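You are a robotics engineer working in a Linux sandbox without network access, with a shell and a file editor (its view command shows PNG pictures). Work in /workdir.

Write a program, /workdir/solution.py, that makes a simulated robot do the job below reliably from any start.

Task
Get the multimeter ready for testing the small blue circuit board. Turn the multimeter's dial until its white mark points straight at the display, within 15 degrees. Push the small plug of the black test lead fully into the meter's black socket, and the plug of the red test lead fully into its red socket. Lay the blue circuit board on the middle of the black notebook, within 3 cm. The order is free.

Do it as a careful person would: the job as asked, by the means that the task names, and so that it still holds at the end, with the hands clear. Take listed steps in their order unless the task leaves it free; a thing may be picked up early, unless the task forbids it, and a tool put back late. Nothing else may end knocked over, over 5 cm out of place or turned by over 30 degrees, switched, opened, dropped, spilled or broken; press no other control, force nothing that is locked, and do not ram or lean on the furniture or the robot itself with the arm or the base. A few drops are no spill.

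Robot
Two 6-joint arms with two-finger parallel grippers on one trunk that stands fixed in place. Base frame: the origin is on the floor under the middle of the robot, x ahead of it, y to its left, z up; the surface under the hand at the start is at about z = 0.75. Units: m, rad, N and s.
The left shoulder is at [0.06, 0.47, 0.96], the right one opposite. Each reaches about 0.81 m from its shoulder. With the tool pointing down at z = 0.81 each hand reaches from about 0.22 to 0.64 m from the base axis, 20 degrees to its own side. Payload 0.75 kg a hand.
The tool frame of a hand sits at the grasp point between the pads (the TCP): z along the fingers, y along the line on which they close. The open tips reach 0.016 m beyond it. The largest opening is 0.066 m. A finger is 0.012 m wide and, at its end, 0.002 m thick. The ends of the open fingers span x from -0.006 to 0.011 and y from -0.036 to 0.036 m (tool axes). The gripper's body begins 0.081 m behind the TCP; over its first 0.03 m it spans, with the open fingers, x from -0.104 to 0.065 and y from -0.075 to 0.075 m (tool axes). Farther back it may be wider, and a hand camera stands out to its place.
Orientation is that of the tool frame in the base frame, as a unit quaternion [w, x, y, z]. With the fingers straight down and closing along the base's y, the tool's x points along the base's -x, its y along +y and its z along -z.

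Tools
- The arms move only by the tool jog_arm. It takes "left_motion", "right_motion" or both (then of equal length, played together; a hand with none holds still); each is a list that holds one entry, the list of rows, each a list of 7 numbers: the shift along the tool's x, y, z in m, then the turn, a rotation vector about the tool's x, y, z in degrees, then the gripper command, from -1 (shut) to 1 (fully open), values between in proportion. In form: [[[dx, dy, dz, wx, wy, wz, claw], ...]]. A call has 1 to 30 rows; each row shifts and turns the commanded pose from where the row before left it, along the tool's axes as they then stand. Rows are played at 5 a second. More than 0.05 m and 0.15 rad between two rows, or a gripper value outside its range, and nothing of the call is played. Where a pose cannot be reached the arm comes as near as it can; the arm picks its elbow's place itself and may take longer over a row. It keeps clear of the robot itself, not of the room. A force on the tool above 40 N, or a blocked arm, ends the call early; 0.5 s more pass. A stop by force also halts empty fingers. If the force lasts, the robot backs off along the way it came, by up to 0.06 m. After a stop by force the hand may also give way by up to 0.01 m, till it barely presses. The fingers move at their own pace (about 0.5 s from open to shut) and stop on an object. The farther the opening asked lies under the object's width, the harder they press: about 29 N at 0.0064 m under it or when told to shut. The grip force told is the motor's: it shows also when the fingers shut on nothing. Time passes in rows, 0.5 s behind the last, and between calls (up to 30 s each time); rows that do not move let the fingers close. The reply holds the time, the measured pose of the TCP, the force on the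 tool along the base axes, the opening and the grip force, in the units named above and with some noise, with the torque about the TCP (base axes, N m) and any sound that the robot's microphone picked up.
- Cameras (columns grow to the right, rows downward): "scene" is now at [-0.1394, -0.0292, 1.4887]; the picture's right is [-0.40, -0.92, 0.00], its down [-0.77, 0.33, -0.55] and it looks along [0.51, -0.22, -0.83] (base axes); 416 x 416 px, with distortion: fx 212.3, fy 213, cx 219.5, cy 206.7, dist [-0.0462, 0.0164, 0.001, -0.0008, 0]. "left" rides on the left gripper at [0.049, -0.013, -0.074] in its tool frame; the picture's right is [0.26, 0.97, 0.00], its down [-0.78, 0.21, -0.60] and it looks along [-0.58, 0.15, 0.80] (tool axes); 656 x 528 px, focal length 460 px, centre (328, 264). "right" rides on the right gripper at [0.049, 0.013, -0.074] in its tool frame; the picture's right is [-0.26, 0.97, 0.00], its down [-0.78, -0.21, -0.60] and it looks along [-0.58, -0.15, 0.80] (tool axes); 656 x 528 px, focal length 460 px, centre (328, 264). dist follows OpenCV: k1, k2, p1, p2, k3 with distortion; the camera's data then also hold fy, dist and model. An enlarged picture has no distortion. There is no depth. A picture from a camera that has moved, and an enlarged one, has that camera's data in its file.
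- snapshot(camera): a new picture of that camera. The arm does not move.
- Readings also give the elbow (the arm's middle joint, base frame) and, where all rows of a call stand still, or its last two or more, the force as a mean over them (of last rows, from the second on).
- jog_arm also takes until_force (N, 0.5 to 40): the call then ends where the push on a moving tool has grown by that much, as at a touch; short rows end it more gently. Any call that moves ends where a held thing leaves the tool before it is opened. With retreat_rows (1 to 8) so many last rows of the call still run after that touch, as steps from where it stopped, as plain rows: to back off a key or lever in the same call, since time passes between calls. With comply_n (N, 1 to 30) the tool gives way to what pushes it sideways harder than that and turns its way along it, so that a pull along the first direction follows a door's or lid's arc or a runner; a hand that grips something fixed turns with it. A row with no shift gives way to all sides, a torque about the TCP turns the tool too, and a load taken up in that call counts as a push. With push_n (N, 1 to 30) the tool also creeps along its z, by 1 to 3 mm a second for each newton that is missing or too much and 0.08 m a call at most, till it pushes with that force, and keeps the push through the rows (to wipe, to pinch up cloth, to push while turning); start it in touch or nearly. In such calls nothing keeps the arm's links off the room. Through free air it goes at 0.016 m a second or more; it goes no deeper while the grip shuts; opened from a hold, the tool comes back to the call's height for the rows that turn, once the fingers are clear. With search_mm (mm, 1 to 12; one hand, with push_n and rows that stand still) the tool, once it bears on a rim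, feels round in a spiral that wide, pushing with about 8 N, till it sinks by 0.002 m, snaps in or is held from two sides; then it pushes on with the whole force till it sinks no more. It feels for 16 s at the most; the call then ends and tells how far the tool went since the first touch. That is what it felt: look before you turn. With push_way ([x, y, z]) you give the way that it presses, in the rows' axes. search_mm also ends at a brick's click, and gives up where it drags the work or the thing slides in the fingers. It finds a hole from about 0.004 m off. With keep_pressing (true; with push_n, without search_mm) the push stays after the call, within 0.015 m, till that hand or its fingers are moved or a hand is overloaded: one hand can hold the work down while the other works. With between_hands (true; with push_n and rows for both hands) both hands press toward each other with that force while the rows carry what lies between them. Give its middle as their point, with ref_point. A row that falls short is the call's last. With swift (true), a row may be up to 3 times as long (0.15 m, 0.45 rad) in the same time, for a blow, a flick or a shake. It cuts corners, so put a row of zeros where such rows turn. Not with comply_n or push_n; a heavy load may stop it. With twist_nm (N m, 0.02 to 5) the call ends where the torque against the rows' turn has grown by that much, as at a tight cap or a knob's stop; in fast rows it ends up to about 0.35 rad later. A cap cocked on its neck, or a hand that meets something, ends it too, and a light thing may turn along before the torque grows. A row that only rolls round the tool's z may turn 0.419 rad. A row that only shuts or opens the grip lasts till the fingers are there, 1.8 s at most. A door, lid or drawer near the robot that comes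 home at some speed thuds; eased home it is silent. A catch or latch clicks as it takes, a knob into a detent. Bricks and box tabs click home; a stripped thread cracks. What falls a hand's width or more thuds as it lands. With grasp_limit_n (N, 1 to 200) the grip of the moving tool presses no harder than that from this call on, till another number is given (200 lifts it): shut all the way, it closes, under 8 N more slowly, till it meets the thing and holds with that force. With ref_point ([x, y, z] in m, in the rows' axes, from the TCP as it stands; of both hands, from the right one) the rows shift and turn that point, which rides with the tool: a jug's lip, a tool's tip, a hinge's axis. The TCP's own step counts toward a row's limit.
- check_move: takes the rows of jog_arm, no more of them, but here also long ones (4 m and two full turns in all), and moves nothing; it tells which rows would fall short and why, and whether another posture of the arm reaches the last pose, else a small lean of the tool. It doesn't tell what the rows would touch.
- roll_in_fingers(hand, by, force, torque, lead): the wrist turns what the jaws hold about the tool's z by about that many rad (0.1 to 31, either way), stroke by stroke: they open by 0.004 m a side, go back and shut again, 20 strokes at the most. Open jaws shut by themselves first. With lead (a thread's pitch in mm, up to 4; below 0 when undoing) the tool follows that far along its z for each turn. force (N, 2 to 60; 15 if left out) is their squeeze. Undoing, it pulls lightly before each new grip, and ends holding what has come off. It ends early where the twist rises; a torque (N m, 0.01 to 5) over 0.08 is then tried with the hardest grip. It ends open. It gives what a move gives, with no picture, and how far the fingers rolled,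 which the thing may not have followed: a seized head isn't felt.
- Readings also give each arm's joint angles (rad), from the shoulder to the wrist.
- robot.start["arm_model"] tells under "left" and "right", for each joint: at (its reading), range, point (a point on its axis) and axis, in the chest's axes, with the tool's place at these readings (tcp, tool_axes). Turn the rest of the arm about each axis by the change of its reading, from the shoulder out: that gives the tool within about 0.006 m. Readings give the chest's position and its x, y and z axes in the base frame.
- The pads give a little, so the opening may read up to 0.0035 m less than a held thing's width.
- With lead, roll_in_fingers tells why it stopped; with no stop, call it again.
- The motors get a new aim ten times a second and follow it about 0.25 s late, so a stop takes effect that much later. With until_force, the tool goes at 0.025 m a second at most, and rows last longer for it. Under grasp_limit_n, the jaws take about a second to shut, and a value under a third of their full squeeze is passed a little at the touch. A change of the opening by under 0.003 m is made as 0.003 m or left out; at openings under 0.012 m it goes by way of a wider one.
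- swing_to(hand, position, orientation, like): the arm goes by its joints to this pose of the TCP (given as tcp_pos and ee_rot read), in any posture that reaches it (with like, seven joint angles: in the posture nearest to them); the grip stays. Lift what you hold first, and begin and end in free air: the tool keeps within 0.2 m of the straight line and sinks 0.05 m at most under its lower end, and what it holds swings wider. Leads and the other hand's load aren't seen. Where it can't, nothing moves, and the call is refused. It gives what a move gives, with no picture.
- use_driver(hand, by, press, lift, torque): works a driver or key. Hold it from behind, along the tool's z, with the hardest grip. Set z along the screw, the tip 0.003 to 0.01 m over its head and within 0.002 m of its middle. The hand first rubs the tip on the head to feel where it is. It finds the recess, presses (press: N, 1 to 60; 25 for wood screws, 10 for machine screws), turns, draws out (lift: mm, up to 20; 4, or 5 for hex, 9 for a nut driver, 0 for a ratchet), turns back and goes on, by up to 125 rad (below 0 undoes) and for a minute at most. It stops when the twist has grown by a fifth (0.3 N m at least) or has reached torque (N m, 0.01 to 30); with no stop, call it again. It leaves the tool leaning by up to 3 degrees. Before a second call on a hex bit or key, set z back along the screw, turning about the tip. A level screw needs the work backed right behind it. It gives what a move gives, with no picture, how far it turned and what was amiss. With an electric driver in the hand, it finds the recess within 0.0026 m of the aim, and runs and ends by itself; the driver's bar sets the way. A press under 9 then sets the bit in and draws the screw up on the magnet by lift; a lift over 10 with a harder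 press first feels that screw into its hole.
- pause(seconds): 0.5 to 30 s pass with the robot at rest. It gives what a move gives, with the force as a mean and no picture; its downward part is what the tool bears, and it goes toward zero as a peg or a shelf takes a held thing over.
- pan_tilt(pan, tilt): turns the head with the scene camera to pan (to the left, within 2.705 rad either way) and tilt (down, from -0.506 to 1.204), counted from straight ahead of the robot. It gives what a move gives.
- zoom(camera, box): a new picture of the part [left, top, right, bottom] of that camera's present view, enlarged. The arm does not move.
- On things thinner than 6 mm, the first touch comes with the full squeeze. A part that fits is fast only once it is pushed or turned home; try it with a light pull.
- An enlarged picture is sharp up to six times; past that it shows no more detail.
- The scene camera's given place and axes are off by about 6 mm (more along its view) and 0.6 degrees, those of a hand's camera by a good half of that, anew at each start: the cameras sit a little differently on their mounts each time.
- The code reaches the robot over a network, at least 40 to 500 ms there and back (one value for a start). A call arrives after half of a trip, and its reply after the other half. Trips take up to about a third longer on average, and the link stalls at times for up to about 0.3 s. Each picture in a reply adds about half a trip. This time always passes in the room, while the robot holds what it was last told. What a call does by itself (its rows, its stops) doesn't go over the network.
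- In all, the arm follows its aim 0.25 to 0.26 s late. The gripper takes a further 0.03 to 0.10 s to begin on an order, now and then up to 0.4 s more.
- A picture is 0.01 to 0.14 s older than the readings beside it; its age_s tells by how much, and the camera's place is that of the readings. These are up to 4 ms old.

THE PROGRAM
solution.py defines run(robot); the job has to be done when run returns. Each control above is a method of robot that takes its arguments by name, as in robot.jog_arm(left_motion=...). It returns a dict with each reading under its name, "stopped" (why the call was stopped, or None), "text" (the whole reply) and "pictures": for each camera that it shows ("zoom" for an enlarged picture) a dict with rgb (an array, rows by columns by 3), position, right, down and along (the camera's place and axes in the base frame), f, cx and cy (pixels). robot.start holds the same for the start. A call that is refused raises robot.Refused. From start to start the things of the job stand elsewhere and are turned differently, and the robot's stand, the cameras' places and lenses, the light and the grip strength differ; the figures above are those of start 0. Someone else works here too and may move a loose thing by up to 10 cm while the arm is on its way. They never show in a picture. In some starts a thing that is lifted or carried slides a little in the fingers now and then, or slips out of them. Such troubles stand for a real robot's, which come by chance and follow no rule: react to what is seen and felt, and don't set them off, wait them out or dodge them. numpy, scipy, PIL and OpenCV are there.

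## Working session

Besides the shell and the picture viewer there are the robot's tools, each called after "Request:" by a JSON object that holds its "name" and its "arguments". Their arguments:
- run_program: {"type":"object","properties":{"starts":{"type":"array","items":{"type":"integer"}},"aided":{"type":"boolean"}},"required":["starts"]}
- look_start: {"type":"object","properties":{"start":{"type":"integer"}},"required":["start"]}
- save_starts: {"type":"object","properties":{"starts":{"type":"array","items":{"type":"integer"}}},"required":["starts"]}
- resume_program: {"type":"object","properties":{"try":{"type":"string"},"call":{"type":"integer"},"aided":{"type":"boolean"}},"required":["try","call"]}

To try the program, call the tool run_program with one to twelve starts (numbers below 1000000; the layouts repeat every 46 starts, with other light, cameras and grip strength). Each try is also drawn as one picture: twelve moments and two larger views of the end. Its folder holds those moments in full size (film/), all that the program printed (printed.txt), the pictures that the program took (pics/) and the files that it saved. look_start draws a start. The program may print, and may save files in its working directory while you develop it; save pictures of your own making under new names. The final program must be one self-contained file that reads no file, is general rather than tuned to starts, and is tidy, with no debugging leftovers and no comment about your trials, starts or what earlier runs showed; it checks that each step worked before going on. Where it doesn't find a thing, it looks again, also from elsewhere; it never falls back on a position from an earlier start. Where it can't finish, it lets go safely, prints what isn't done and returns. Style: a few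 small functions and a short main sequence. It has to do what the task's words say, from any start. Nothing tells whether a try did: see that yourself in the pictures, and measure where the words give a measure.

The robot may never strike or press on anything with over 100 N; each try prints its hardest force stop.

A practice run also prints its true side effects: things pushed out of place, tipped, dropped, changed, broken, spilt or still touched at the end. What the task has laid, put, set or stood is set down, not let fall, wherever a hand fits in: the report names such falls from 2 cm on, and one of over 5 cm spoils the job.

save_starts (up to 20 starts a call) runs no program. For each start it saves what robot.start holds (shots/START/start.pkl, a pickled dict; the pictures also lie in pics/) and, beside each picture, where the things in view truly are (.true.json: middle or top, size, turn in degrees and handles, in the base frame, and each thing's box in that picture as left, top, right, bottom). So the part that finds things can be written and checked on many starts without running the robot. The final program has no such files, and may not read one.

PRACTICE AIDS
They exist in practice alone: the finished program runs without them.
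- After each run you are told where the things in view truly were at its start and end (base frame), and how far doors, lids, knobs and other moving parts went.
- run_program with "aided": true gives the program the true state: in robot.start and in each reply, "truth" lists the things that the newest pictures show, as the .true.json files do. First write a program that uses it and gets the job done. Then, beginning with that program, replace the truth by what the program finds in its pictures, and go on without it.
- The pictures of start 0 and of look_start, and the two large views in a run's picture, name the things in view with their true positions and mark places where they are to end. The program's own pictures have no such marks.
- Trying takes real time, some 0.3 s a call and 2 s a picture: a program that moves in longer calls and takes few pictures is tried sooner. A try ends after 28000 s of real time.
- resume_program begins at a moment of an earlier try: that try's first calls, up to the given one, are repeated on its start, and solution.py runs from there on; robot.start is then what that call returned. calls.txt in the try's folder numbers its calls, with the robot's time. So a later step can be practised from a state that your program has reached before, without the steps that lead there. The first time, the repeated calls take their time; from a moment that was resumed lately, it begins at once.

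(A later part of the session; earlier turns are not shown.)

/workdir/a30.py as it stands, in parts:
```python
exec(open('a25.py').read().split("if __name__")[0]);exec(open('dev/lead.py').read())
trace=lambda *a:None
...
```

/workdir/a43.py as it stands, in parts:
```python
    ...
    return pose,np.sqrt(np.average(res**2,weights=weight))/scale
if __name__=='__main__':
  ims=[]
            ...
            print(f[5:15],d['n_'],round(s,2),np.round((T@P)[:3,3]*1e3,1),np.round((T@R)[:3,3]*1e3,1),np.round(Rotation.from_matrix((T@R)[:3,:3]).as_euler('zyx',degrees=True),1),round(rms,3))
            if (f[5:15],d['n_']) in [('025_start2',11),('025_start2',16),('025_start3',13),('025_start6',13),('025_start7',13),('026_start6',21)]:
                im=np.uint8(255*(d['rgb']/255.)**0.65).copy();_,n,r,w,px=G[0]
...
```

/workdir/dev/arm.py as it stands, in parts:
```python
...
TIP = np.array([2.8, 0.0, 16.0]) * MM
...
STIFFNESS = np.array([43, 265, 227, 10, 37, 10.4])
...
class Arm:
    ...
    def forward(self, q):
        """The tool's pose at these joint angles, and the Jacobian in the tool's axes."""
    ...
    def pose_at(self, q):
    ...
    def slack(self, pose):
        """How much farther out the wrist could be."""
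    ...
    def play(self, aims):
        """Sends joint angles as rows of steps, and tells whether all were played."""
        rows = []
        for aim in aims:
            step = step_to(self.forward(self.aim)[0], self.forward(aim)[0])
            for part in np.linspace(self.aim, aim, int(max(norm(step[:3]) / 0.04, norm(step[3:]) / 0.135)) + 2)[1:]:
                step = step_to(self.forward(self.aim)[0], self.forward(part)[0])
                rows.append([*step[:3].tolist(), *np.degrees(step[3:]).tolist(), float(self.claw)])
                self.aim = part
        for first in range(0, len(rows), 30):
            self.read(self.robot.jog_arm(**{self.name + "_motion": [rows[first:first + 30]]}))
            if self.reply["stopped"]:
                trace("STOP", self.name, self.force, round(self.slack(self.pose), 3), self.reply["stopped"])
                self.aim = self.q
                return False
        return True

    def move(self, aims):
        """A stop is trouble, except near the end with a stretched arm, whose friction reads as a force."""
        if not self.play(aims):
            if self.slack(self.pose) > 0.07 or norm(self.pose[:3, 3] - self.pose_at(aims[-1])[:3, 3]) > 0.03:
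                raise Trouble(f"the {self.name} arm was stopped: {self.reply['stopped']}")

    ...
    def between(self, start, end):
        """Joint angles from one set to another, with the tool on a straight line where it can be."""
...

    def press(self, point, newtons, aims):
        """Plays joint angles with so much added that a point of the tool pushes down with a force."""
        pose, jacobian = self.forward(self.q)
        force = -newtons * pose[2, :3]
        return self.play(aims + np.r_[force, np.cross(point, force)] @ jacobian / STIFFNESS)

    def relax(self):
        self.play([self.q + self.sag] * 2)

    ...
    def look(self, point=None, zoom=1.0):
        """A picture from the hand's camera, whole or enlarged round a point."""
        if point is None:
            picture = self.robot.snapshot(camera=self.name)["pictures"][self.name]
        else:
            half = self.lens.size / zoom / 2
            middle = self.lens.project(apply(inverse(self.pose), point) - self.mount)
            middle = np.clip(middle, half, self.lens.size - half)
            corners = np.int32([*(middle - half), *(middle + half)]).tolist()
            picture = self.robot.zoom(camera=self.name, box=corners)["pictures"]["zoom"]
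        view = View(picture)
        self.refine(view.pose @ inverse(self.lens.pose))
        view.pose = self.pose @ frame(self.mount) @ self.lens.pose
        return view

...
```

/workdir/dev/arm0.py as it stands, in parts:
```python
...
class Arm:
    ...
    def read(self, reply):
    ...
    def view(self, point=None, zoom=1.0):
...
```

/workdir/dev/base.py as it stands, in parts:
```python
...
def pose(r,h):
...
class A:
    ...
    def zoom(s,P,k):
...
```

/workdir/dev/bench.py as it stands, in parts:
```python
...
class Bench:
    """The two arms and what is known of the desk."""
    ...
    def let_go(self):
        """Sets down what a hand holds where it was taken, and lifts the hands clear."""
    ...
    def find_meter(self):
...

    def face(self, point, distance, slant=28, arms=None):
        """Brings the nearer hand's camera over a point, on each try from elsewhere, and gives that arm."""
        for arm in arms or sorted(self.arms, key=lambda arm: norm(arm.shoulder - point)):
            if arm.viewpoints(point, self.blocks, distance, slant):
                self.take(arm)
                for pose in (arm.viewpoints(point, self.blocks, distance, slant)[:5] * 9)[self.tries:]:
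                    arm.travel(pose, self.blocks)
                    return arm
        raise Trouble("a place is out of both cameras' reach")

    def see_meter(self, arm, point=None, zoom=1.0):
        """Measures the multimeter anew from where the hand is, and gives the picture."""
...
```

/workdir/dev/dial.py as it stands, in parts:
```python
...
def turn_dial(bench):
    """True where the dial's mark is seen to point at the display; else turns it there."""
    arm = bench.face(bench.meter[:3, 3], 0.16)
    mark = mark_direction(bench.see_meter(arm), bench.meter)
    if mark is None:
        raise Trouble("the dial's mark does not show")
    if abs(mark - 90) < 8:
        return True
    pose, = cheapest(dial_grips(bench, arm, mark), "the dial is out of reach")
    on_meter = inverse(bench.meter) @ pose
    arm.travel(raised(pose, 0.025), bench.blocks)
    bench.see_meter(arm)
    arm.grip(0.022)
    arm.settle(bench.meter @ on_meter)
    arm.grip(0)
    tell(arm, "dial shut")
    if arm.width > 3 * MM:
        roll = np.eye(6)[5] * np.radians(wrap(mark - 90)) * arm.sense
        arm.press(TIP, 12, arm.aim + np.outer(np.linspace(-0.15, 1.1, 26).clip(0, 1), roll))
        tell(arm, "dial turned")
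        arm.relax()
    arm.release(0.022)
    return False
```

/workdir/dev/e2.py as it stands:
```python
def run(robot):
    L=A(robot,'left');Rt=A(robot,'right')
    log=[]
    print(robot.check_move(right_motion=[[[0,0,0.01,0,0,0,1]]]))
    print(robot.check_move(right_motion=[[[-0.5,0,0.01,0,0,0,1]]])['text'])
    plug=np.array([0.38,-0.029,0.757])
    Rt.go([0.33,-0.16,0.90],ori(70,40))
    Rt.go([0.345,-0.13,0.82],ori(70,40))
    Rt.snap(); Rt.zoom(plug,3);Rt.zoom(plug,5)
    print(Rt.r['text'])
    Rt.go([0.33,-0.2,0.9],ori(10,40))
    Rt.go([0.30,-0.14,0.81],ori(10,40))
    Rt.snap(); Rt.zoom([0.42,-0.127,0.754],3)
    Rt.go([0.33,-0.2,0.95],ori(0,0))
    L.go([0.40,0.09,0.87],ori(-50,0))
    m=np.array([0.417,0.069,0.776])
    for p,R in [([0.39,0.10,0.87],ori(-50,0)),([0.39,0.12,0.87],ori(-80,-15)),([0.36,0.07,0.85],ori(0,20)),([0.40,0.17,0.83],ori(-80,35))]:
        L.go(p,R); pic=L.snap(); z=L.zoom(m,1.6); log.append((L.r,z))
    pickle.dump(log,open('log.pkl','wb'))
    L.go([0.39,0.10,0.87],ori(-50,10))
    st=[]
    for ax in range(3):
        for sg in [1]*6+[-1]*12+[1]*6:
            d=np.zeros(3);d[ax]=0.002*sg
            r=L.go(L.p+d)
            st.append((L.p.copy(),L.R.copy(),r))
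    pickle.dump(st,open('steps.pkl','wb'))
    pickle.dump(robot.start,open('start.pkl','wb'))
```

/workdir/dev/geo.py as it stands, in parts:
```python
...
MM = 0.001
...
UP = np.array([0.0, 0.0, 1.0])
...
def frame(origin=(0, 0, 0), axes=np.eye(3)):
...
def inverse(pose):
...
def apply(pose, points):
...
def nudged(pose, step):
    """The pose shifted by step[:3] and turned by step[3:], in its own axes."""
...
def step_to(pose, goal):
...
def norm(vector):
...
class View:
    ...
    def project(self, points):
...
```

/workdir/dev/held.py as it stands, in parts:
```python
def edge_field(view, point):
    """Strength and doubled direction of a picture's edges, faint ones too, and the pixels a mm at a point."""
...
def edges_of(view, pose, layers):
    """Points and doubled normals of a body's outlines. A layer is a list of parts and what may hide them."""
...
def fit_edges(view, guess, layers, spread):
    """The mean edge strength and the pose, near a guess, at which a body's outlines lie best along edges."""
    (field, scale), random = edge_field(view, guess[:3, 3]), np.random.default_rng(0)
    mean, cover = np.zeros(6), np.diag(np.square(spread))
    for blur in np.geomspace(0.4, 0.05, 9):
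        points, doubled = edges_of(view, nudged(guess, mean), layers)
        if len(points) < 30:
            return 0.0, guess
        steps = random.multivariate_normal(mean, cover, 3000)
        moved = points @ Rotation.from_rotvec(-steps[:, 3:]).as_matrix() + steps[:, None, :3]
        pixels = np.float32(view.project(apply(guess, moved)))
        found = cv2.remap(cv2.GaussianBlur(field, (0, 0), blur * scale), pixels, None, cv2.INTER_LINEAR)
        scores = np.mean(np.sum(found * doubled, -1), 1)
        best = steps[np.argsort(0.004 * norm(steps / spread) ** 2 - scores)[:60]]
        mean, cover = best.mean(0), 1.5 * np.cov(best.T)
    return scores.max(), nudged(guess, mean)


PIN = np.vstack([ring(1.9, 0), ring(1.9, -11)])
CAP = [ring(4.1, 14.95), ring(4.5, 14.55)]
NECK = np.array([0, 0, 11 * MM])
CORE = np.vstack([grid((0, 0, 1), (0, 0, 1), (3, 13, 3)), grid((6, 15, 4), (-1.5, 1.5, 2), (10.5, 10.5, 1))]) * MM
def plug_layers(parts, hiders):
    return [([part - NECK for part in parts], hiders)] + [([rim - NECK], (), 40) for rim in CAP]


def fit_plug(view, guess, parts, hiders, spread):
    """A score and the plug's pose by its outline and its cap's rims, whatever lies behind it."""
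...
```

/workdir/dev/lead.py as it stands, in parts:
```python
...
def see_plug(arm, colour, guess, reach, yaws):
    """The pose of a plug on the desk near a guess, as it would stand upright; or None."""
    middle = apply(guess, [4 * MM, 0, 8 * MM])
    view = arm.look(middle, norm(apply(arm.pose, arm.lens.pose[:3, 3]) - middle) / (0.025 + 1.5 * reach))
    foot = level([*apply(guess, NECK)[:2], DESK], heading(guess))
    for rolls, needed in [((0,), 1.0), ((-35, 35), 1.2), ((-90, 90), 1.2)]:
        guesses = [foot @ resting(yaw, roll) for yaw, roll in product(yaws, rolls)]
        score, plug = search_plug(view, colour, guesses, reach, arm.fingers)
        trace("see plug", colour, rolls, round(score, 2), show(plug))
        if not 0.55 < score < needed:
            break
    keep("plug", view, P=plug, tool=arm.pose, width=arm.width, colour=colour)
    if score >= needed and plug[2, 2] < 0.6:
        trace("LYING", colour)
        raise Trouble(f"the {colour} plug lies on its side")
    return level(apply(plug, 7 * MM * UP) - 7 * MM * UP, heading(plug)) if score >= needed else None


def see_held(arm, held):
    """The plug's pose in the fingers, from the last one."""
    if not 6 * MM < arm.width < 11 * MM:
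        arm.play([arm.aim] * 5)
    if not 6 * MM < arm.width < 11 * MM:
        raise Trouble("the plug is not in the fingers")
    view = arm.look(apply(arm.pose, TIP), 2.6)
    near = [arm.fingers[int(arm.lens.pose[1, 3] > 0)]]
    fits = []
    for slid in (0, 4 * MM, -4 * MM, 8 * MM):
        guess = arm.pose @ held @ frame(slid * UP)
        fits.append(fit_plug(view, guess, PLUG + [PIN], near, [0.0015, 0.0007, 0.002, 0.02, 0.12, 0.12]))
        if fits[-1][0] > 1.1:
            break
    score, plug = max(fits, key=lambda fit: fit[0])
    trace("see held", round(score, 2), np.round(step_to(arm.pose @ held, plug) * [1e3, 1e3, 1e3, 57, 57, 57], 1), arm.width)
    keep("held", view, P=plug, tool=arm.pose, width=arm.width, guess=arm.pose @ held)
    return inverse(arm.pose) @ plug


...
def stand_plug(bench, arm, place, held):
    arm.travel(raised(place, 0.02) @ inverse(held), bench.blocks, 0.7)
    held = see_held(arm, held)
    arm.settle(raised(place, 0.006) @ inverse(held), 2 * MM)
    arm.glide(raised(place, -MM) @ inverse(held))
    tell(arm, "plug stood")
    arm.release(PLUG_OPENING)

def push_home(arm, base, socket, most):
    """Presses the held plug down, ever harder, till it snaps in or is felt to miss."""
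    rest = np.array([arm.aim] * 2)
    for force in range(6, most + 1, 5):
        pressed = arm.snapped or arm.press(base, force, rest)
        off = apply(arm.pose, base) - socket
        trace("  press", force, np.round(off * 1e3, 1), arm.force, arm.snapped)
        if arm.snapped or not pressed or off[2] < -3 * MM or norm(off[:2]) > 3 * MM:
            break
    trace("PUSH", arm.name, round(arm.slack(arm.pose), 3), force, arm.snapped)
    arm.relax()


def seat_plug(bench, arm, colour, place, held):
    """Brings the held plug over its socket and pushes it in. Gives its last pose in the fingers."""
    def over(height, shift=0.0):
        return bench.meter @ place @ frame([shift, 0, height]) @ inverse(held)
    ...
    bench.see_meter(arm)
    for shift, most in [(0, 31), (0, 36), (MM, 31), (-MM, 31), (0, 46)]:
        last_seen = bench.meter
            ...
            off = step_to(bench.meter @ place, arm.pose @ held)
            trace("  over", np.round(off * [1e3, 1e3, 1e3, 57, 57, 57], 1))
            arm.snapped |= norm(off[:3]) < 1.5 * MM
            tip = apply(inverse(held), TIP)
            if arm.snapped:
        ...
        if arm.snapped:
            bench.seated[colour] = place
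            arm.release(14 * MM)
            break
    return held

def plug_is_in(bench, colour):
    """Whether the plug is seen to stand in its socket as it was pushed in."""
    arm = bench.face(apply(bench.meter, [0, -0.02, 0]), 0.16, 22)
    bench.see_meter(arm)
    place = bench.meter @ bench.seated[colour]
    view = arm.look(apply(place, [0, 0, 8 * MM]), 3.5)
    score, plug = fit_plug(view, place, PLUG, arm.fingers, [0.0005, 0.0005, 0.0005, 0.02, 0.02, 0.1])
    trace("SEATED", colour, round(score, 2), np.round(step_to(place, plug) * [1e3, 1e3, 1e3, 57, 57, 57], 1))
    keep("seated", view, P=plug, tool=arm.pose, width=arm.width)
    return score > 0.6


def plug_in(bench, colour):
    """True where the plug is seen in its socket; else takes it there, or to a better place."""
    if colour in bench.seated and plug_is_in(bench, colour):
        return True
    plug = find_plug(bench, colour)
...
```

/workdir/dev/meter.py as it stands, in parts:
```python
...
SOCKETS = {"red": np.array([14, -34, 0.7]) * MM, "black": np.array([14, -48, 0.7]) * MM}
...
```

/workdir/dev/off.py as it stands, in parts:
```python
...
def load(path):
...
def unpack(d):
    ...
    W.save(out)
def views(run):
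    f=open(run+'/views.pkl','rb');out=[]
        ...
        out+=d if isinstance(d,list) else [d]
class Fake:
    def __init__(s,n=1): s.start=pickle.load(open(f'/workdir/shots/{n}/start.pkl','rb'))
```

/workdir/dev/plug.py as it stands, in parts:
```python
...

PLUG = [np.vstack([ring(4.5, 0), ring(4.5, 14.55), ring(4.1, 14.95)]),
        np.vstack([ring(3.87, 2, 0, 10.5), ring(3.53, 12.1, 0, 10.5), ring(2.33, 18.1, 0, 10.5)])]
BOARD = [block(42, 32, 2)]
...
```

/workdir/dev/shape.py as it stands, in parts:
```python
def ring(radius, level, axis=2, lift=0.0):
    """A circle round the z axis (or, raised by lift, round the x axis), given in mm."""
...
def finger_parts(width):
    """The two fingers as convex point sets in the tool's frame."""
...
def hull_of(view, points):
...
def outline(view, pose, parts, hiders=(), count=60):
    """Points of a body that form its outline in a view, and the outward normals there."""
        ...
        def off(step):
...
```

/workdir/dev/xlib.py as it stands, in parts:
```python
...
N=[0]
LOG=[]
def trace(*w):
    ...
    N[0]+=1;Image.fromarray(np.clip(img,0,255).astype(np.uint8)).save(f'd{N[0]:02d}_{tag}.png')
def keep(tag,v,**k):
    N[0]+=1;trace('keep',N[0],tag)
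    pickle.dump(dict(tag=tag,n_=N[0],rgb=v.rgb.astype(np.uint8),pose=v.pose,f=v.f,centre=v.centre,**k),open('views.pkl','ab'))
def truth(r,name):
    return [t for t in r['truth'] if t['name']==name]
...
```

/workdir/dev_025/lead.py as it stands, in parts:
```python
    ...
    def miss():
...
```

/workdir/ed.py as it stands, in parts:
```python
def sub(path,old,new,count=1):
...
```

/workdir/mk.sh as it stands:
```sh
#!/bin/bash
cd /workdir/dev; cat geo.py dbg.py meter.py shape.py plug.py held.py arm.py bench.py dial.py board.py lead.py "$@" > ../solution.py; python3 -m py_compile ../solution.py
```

View /workdir/pics/m.png

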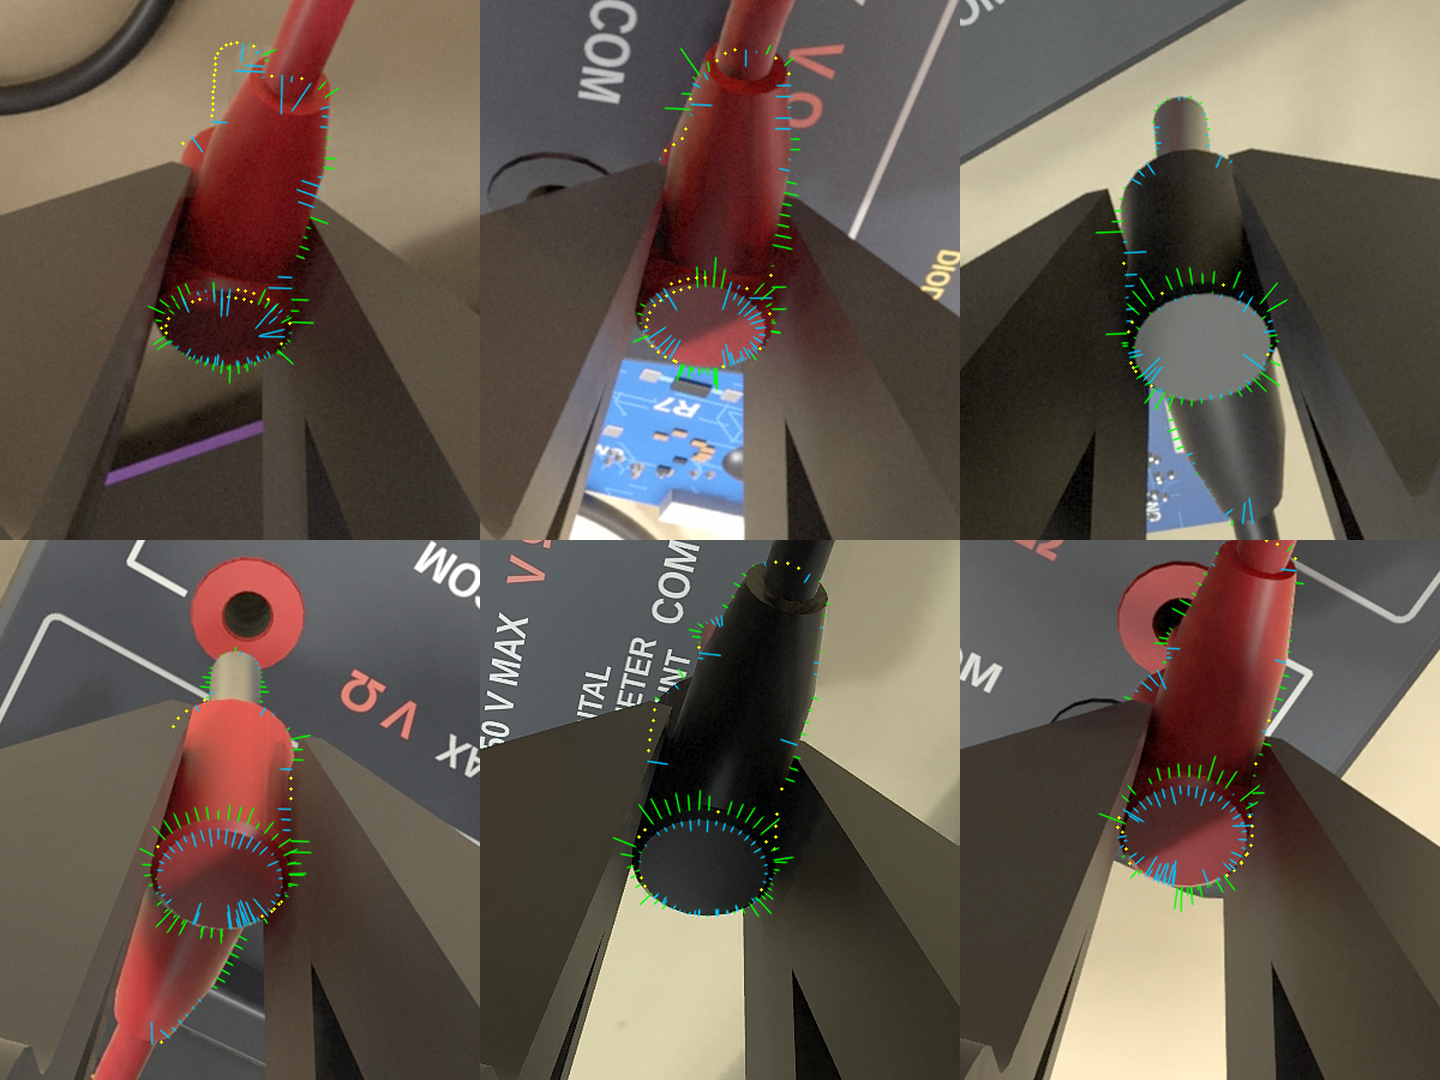

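```bash
cd /workdir && cat > a44.py <<'E'
exec(open('a43.py').read().split("if __name__")[0])
from scipy.sparse import lil_matrix
def model(x):
    rt,zt,zl,r1,r2,x2,r3,x3,zr,rp,lp=x
    body=np.vstack([ring(4.5,0),ring(4.5,zl),ring(rt,zt)]);rel=np.vstack([ring(r1,2,0,zr),ring(r2,x2,0,zr),ring(r3,x3,0,zr)])
    return [body,rel,np.vstack([ring(rp,0),ring(rp,-lp)]),ring(rt,zt),ring(4.5,zl),ring(r3,x3,0,zr)]
def dist(view,part,px):
    order,c=hull_of(view,part);e=np.diff(c[order],axis=0);n=e[:,::-1]*[1,-1]/(norm(e)[:,None]+1e-9)
    return (px@n.T-np.sum(c[order[:-1]]*n,1)).max(-1)
def edges(view,pose,M,near,reach):
    scale=MM*view.f/norm(pose[:3,3]-view.pose[:3,3]);smooth=cv2.GaussianBlur(np.sqrt(view.rgb+4),(0,0),0.8);out=[]
    placed=[apply(pose,p) for p in M]
    for k,part in enumerate(M):
        hid=near+[p for j,p in enumerate(placed[:3]) if j!=k] if k<3 else []
        pts,nr=outline(view,pose,[part],hid,60)
        px=view.project(apply(pose,pts))
        if k==4: m=dist(view,placed[3],px)>0.3*scale;px,nr=px[m],nr[m]
        if k==0: m=pts[:,2]<14*MM;px,nr=px[m],nr[m]
        if k==5: m=dist(view,placed[1],px)<-0.3*scale;px,nr=px[m],nr[m];m=np.full(len(px),apply(inverse(pose),view.pose[:3,3])[0]>0.02);px,nr=px[m],nr[m]
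        if not len(px): out.append((px,np.zeros(0)));continue
        along=np.linspace(-1,1,21)*reach*scale;side=nr[:,::-1]*[1,-1]
        prof=np.mean([cv2.remap(smooth,np.float32(px[:,None]+j*side[:,None]+nr[:,None]*along[:,None]),None,cv2.INTER_CUBIC) for j in(-2,-1,0,1,2)],0)
        slope=norm(np.gradient(prof,along,axis=1));peak=np.argmax(slope,1);ok=(peak>0)&(peak<20);peak=peak.clip(1,19)
        low,top,high=(slope[range(len(peak)),peak+j] for j in(-1,0,1))
        sh=along[peak]+np.clip((low-high)/(2*np.minimum(low-2*top+high,-1e-6)),-1,1)*reach*scale/10
        out.append((px+nr*sh[:,None],ok*np.clip(top/0.25-0.2,0,1)))
    return out
V=[]
for run,ns in [('025_start2',(11,13)),('025_start3',(10,11,13)),('025_start5',(11,)),('025_start6',(10,11,13)),('025_start7',(10,11,13)),('026_start6',(18,19,21))]:
    for d in views('runs/'+run):
        if d.get('n_') in ns:
            v=unpack(d);H=[apply(d['tool'],p) for p in finger_parts(d['width'])];cam=inverse(d['tool'])@v.pose;near=[H[int(cam[1,3]>0)]]
            V.append([v,fit_plug(v,d['P'],PLUG+[PIN],near,[0.0015,0.0007,0.002,0.02,0.12,0.12])[1],near,d['tool']])
x=np.array([4.0,15,14.5,3.87,3.53,12.1,2.33,18.1,10.5,1.9,11])
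for reach in (0.3,0.25,0.2,0.2):
    E=[edges(v,P,model(x),n,reach) for v,P,n,_ in V];L=[sum(len(e[0]) for e in Ev) for Ev in E]
    def f(z):
        M=model(z[:11]);return np.concatenate([dist(v,apply(nudged(P,z[11+6*i:17+6*i]*[1e-3,1e-3,1e-3,.05,.05,.05]),M[k]),px)*w for i,((v,P,n,_),Ev) in enumerate(zip(V,E)) for k,(px,w) in enumerate(Ev) if len(px)])
    S=lil_matrix((sum(L),11+6*len(V)));S[:,:11]=1;o=0
    for i,l in enumerate(L): S[o:o+l,11+6*i:17+6*i]=1;o+=l
    r=least_squares(f,np.r_[x,np.zeros(6*len(V))],jac_sparsity=S,loss='soft_l1',f_scale=0.4,diff_step=None,max_nfev=25)
    x=r.x[:11]
    for i,e in enumerate(V): e[1]=nudged(e[1],r.x[11+6*i:17+6*i]*[1e-3,1e-3,1e-3,.05,.05,.05])
    print(np.round(x,2),round(np.median(abs(r.fun[r.fun!=0])),2))
for v,P,n,T in V: print(np.round((inverse(T)@P)[:3,3]*1e3,1),np.round(Rotation.from_matrix((inverse(T)@P)[:3,:3]).as_euler('zyx',degrees=True),1))
E
OMP_NUM_THREADS=1 python3 a44.py
```

```text
[ 4.05 14.47 13.89  3.91  3.53 12.04  2.36 17.82  9.95  1.89 10.9 ] 0.31
[ 4.05 14.39 13.81  3.9   3.52 12.02  2.36 17.77  9.89  1.88 10.92] 0.3
[ 4.04 14.37 13.8   3.89  3.53 11.95  2.36 17.75  9.89  1.88 10.93] 0.3
[ 4.04 14.37 13.8   3.89  3.53 11.94  2.36 17.77  9.91  1.87 10.89] 0.29
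[ 5.3 -1.7 20.3] [   1.8  -24.3 -174.9]
[ 7.5 -1.7 19.7] [   6.3  -22.4 -176.1]
[ 4.8  0.9 19.7] [178.9 -12.  179.9]
[ 4.7  1.3 19.7] [178.7 -12.  179.7]
[ 4.3  0.5 19.4] [178.8 -11.6 179.8]
[-1.  -0.8 19.5] [   6.2   28.1 -178.2]
[ 4.5 -0.3 17.5] [ 179.7   -7.5 -179.6]
[ 4.8 -0.3 17.5] [ 175.1   -9.  -179.9]
[ 5.5  0.3 17.2] [ 175.2   -9.1 -179.9]
[ 6.4 -0.4 17.7] [ -0.6 -12.8 179.5]
[ 6.7 -0.7 17.7] [ -0.7 -12.6 179.8]
[ 6.3  1.  17.8] [ -0.2 -12.8 179.7]
[ 5.4 -0.7 21.5] [   0.6   -7.7 -178. ]
[ 5.5 -0.6 21.4] [   0.4   -8.1 -178.3]
[ 5.5 -0.6 21.4] [   0.4   -8.  -178.3]
```

```bash
cd /workdir && python3 - <<'E'
from ed import *
sub('dev/plug.py','''PLUG = [np.vstack([ring(4.5, 0), ring(4.5, 14.55), ring(4.1, 14.95)]),
        np.vstack([ring(3.87, 2, 0, 10.5), ring(3.53, 12.1, 0, 10.5), ring(2.33, 18.1, 0, 10.5)])]''','''CAP = [ring(4.04, 14.95), ring(4.5, 14.38)]
PLUG = [np.vstack([ring(4.04, 0), ring(4.5, 0.57), *CAP]),
        np.vstack([ring(3.89, 2, 0, 10.5), ring(3.53, 11.95, 0, 10.5), ring(2.36, 17.8, 0, 10.5)])]''')
sub('dev/held.py','''PIN = np.vstack([ring(1.9, 0), ring(1.9, -11)])
CAP = [ring(4.1, 14.95), ring(4.5, 14.55)]
''','''PIN = np.vstack([ring(1.87, 0), ring(1.87, -10.3)])
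''')
sub('dev/held.py','''[([rim - NECK], (), 40) for rim in CAP]''','''[([rim - NECK for rim in rims], (), 40) for rims in (CAP[:1], CAP)]''')
sub('dev/lead.py','def see_held(arm, held):','def see_held(arm, held, parts=PLUG + [PIN]):')
sub('dev/lead.py','fit_plug(view, guess, PLUG + [PIN], near','fit_plug(view, guess, parts, near')
sub('dev/lead.py','''            held = see_held(arm, held)
            with suppress''','''            held = see_held(arm, held) if height > 0.01 else see_held(arm, held, PLUG)
            with suppress''')
sub('dev/lead.py','''            trace("  over", np.round(off * [1e3, 1e3, 1e3, 57, 57, 57], 1))
''','''            trace("  over", np.round(off * [1e3, 1e3, 1e3, 57, 57, 57], 1))
            note("over", colour=colour, place=place, meter=bench.meter, plug=arm.pose @ held)
''')
between('dev/lead.py','def push_home','def seat_plug','''def push_home(arm, base, socket, most):
    """Presses the held plug down, ever harder and against its drift, till it snaps in or is felt to miss."""
    rest, offs = np.array([arm.aim] * 2), []
    for force in range(6, most + 1, 4):
        drift = np.sum(np.subtract(offs, offs[:1]).reshape(-1, 3), 0) * [1, 1, 0]
        pressed = arm.snapped or arm.press(base, -force * UP - 1500 * drift, rest)
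        offs.append(apply(arm.pose, base) - socket)
        trace("  press", force, np.round(offs[-1] * 1e3, 1), arm.force, arm.snapped)
        if force == 6: arm.look(apply(arm.pose, TIP), 2.6); note("touch", off=offs[-1])  # dbg
        if arm.snapped or not pressed or offs[-1][2] < -3 * MM or norm(offs[-1][:2]) > 5 * MM:
            break
    trace("PUSH", arm.name, round(arm.slack(arm.pose), 3), force, arm.snapped)
    arm.relax()


''')
sub('dev/lead.py','''            bench.seated[colour] = place
''','''            bench.seated[colour] = place
            with suppress(Trouble): held = see_held(arm, held, PLUG); bench.see_meter(arm); note("in", colour=colour, place=place, meter=bench.meter, plug=arm.pose @ held)  # dbg
''')
sub('dev/lead.py','[(0, 31), (0, 36), (MM, 31), (-MM, 31), (0, 46)]','[(0, 34), (0, 34), (MM, 34), (-MM, 34), (0, 46)]')
between('dev/arm.py','    def press(','    def relax','''    def press(self, point, force, aims):
        """Plays joint angles with so much added that a point of the tool pushes with a force."""
        pose, jacobian = self.forward(self.q)
        force = force @ pose[:3, :3]
        return self.play(aims + np.r_[force, np.cross(point, force)] @ jacobian / STIFFNESS)

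''')
sub('dev/dial.py','arm.press(TIP, 12, ','arm.press(TIP, -12 * UP, ')
sub('dev/arm.py','''            if self.slack(self.pose) > 0.07 or norm(self.pose[:3, 3] - self.pose_at(aims[-1])[:3, 3]) > 0.03:
''','''            short = norm(self.pose[:3, 3] - self.pose_at(aims[-1])[:3, 3])
            if "force" not in self.reply["stopped"] or self.slack(self.pose) > 0.07 or short > 0.03:
''')
sub('dev/arm.py','''            if self.reply["stopped"]:
''','''            note("jog", arm=self.name, aim=self.aim, q=self.q, force=self.force, torque=self.reply[self.name + "_ft_torque"], sag=self.sag.copy(), J=self.forward(self.q), line=len(LOG))
            if self.reply["stopped"]:
''')
sub('dev/arm.py','''        if point is None:
            picture = self.robot.snapshot(camera=self.name)["pictures"][self.name]
''','''        if point is None:
            picture = spy(self.robot.snapshot(camera=self.name))["pictures"][self.name]
''')
sub('dev/arm.py','self.robot.zoom(camera=self.name, box=corners)["pictures"]','spy(self.robot.zoom(camera=self.name, box=corners))["pictures"]')
between('dev/xlib.py','def keep(','def truth(','''TRUTH=[None]
def spy(r):
    TRUTH[0]=r.get('truth');return r
def keep(tag,v,**k):
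    N[0]+=1;trace('keep',N[0],tag)
    jpg=cv2.imencode('.jpg',np.clip(v.rgb,0,255).astype(np.uint8),[cv2.IMWRITE_JPEG_QUALITY,96,cv2.IMWRITE_JPEG_SAMPLING_FACTOR,cv2.IMWRITE_JPEG_SAMPLING_FACTOR_444])[1]
    pickle.dump(dict(tag=tag,n_=N[0],jpg=jpg,pose=v.pose,f=v.f,centre=v.centre,truth=TRUTH[0],**k),open('views.pkl','ab'))
def note(tag,**k):
    pickle.dump(dict(tag=tag,n_=N[0],truth=None if tag=='jog' else TRUTH[0],**k),open('notes.pkl','ab'))
''')
between('dev/off.py','def views(','class Fake','''def views(run,name='views'):
    f=open(run+f'/{name}.pkl','rb');out=[]
    while True:
        try: d=pickle.load(f)
        except (EOFError,pickle.UnpicklingError): return out
        if isinstance(d,dict) and 'jpg' in d: d['rgb']=cv2.imdecode(d['jpg'],1)
        out+=d if isinstance(d,list) else [d]
''')
# look for a seated plug from several places; accept a fainter plug on later tries
between('dev/lead.py','def plug_is_in','def plug_in(','''def plug_is_in(bench, colour):
    """Whether the plug is seen to stand in its socket as it was pushed in."""
    for choice in range(3):
        arm = bench.face(apply(bench.meter, [0, -0.02, 0]), 0.16, 22, choice=choice)
        bench.see_meter(arm)
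        place = bench.meter @ bench.seated[colour]
        view = arm.look(apply(place, [0, 0, 8 * MM]), 3.5)
        score, plug = fit_plug(view, place, PLUG, arm.fingers, [0.0005, 0.0005, 0.0005, 0.02, 0.02, 0.1])
        trace("SEATED", colour, round(score, 2), np.round(step_to(place, plug) * [1e3, 1e3, 1e3, 57, 57, 57], 1))
        keep("seated", view, P=plug, tool=arm.pose, width=arm.width)
        if score > 0.6:
            return True
    return False


''')
sub('dev/bench.py','def face(self, point, distance, slant=28, arms=None):','def face(self, point, distance, slant=28, arms=None, choice=0):')
sub('dev/bench.py','[self.tries:]:','[self.tries + choice:]:')
sub('dev/lead.py','[((0,), 1.0), ','[((0,), 0.92), ')
open('dev/e17.py','w').write('''

def run(robot):
    bench = Bench(robot)
    bench.find_meter()
    for colour in sorted(SOCKETS, key=lambda colour: -norm(apply(bench.meter, SOCKETS[colour]))):
        for bench.tries in range(2):
            try:
                if bench.in_doubt:
                    bench.find_meter()
                plug_in(bench, colour)
            except Trouble as trouble:
                print(str(trouble)[:60]); trace("TROUBLE", trouble)
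                bench.let_go()
            if colour in bench.seated:
                break
    print('\\n'.join(l[:60] for l in LOG if l.startswith(('PLAN r','PLAN bl','PUSH','STOP','LYING')))[:1500])
''')
E
./mk.sh xlib.py e17.py; cat > a45.py <<'E'
exec(''.join(open(f'dev/{n}.py').read() for n in ('geo','dbg','meter','shape','plug','held','off')))
for run,ns in [('025_start2',(11,13)),('025_start3',(10,11,13)),('025_start5',(11,)),('025_start6',(10,11,13)),('025_start7',(10,11,13)),('026_start6',(18,19,21))]:
    for d in views('runs/'+run):
        if d.get('n_') in ns:
            v=unpack(d);T=d['tool'];H=[apply(T,p) for p in finger_parts(d['width'])];cam=inverse(T)@v.pose;near=[H[int(cam[1,3]>0)]]
            o=[]
            for parts in (PLUG+[PIN],PLUG):
                s,P=fit_plug(v,d['P'],parts,near,[0.0015,0.0007,0.002,0.02,0.12,0.12]);o+=[round(s,2),np.round((inverse(T)@P)[:3,3]*1e3,1)]
            print(*o)
E
python3 a45.py
```

```text
1.39 [ 5.7 -1.1 19.9] 1.64 [ 6.5 -1.4 18.7]
1.0 [ 5.2 -1.6 23.3] 1.21 [ 5.  -1.  24.6]
1.12 [ 1.9  0.2 23.4] 1.49 [ 4.8  0.8 20.8]
1.87 [ 4.7  1.2 20.7] 1.74 [ 4.7  1.2 20.7]
1.75 [ 4.3  0.5 20.3] 1.6 [ 4.3  0.5 20.3]
1.36 [-1.4 -0.2 21.2] 1.36 [-1.4 -0.2 21.2]
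1.33 [ 4.5 -0.3 18.2] 1.69 [ 4.4 -0.2 18.4]
1.81 [ 4.8 -0.3 18.2] 1.75 [ 4.8 -0.3 18.2]
1.72 [ 5.3  0.4 18.3] 1.65 [ 5.3  0.4 18.4]
1.68 [ 6.6 -0.4 18.2] 1.83 [ 6.4 -0.5 18.4]
2.01 [ 6.8 -0.7 18.4] 2.0 [ 6.8 -0.7 18.4]
1.8 [ 6.4  1.  18.5] 1.86 [ 6.4  1.  18.5]
1.77 [ 5.4 -0.7 22.1] 1.82 [ 5.2 -0.8 22.3]
1.56 [ 5.5 -0.6 22.2] 1.6 [ 5.4 -0.8 22.3]
1.45 [ 5.5 -0.6 22.2] 1.43 [ 5.5 -0.6 22.3]
```

```bash
cd /workdir && cat > a46.py <<'E'
exec(''.join(open(f'dev/{n}.py').read() for n in ('geo','dbg','meter','shape','plug','held','off')))
def mk(n_it,infl,b0,b1,keepn,ns,prior=0.004):
  def fit_edges(view, guess, layers, spread):
    (field, scale), random = edge_field(view, guess[:3, 3]), np.random.default_rng(SEED[0])
    mean, cover = np.zeros(6), np.diag(np.square(spread))
    for blur in np.geomspace(b0, b1, n_it):
        points, doubled = edges_of(view, nudged(guess, mean), layers)
        steps = random.multivariate_normal(mean, cover, ns)
        moved = points @ Rotation.from_rotvec(-steps[:, 3:]).as_matrix() + steps[:, None, :3]
        pixels = np.float32(view.project(apply(guess, moved)))
        found = cv2.remap(cv2.GaussianBlur(field, (0, 0), blur * scale), pixels, None, cv2.INTER_LINEAR)
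        scores = np.mean(np.sum(found * doubled, -1), 1)
        best = steps[np.argsort(prior * norm(steps / spread) ** 2 - scores)[:keepn]]
        mean, cover = best.mean(0), infl * np.cov(best.T)
    return scores.max(), nudged(guess, mean)
  return fit_edges
SEED=[0];V=[]
for run,ns in [('025_start2',(10,11,13,16)),('025_start3',(10,13,16)),('025_start5',(10,11,)),('025_start6',(10,13,16)),('025_start7',(10,13)),('026_start6',(18,21))]:
    for d in views('runs/'+run):
        if d.get('n_') in ns:
            v=unpack(d);T=d['tool'];H=[apply(T,p) for p in finger_parts(d['width'])];cam=inverse(T)@v.pose;V.append((v,d['P'],[H[int(cam[1,3]>0)]],T))
def job(cfg):
    global fit_edges
    fit_edges=mk(*cfg);t=time.time();out=[]
    for v,P,near,T in V:
        o=[]
        for s in range(3):
            SEED[0]=s;g=nudged(P,np.random.default_rng(s).normal(0,1,6)*[.0012,.0005,.0012,0,.05,.05])
            sc,Q=fit_plug(v,g,PLUG+[PIN],near,[0.0015,0.0007,0.002,0.02,0.12,0.12]);o.append([sc,*(inverse(T)@Q)[:3,3]*1e3])
        out.append(o)
    out=np.array(out);return cfg,out,(time.time()-t)/len(V)/3
if __name__=='__main__':
    from multiprocessing import Pool
    cv2.setNumThreads(1)
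    R=Pool(2).map(job,[(9,1.5,.4,.05,60,3000),(14,2,.4,.05,60,2000),(14,2.5,.25,.05,40,2000),(20,2.5,.3,.05,40,1500),(14,3,.15,.05,30,2000),(20,3,.2,.05,30,1500)],1)
    top=np.max([r[1][...,0].max(1) for r in R],0)
    for cfg,o,t in R: print(cfg,round(t,2),'loss',np.round((top[:,None]-o[...,0]).mean(),3),'bad',np.sum(top[:,None]-o[...,0]>0.08),'sd',np.round(norm(o[...,1:].std(1)),1))
E
OMP_NUM_THREADS=1 python3 a46.py
```

```text
(9, 1.5, 0.4, 0.05, 60, 3000) 0.37 loss 0.075 bad 18 sd [0.4 1.4 2.3 0.6 0.  0.  2.3 1.4 0.  0.  0.  0.2 0.  0.  0.  0. ]
(14, 2, 0.4, 0.05, 60, 2000) 0.4 loss 0.046 bad 12 sd [0.  0.  3.  0.  0.1 0.  3.4 0.  0.  0.  0.  0.  0.  0.  0.  0. ]
(14, 2.5, 0.25, 0.05, 40, 2000) 0.42 loss 0.028 bad 8 sd [0.  0.  1.4 0.5 0.  0.  0.1 0.  0.  0.  0.  1.5 0.  0.  0.  0. ]
(20, 2.5, 0.3, 0.05, 40, 1500) 0.46 loss 0.039 bad 12 sd [0.  0.  1.5 0.5 0.  0.  4.2 0.  0.  0.  0.  0.1 0.  0.  0.  0. ]
(14, 3, 0.15, 0.05, 30, 2000) 0.41 loss 0.012 bad 3 sd [0.  0.  2.2 1.2 0.  0.  0.1 0.  1.6 0.  0.  0.  0.  0.  0.  0. ]
(20, 3, 0.2, 0.05, 30, 1500) 0.46 loss 0.029 bad 8 sd [0.  0.  1.4 2.5 0.  0.  0.  0.  0.  0.  0.  1.5 0.  0.  0.  0. ]
```

```bash
cd /workdir && python3 - <<'E'
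from ed import *
sub('dev/held.py','np.geomspace(0.4, 0.05, 9)','np.geomspace(0.18, 0.05, 13)')
sub('dev/held.py','cover, 3000)','cover, 2500)')
sub('dev/held.py','[:60]]','[:30]]')
sub('dev/held.py','1.5 * np.cov','2.8 * np.cov')
between('dev/lead.py','    fits = []\n    for slid','    score, plug = max(fits','''    fits = []
    for slid in (0, 1.5 * MM, -1.5 * MM, 4 * MM, -4 * MM, 8 * MM):
        guess = arm.pose @ held @ frame(slid * UP)
        fits.append(fit_plug(view, guess, parts, near, [0.0015, 0.0007, 0.002, 0.02, 0.1, 0.1]))
        if len(fits) >= 3 and max(fit[0] for fit in fits) > 1.3:
            break
''')
sub('dev/lead.py','''        if force == 6: arm.look(apply(arm.pose, TIP), 2.6); note("touch", off=offs[-1])  # dbg
''','''        if force == 6: keep("touch", arm.look(apply(arm.pose, TIP), 2.6), tool=arm.pose, width=arm.width); keep("touchm", arm.look()); note("touch", off=offs[-1], base=base)  # dbg
''')
E
./mk.sh xlib.py e17.py
```

```text
(no output)
```

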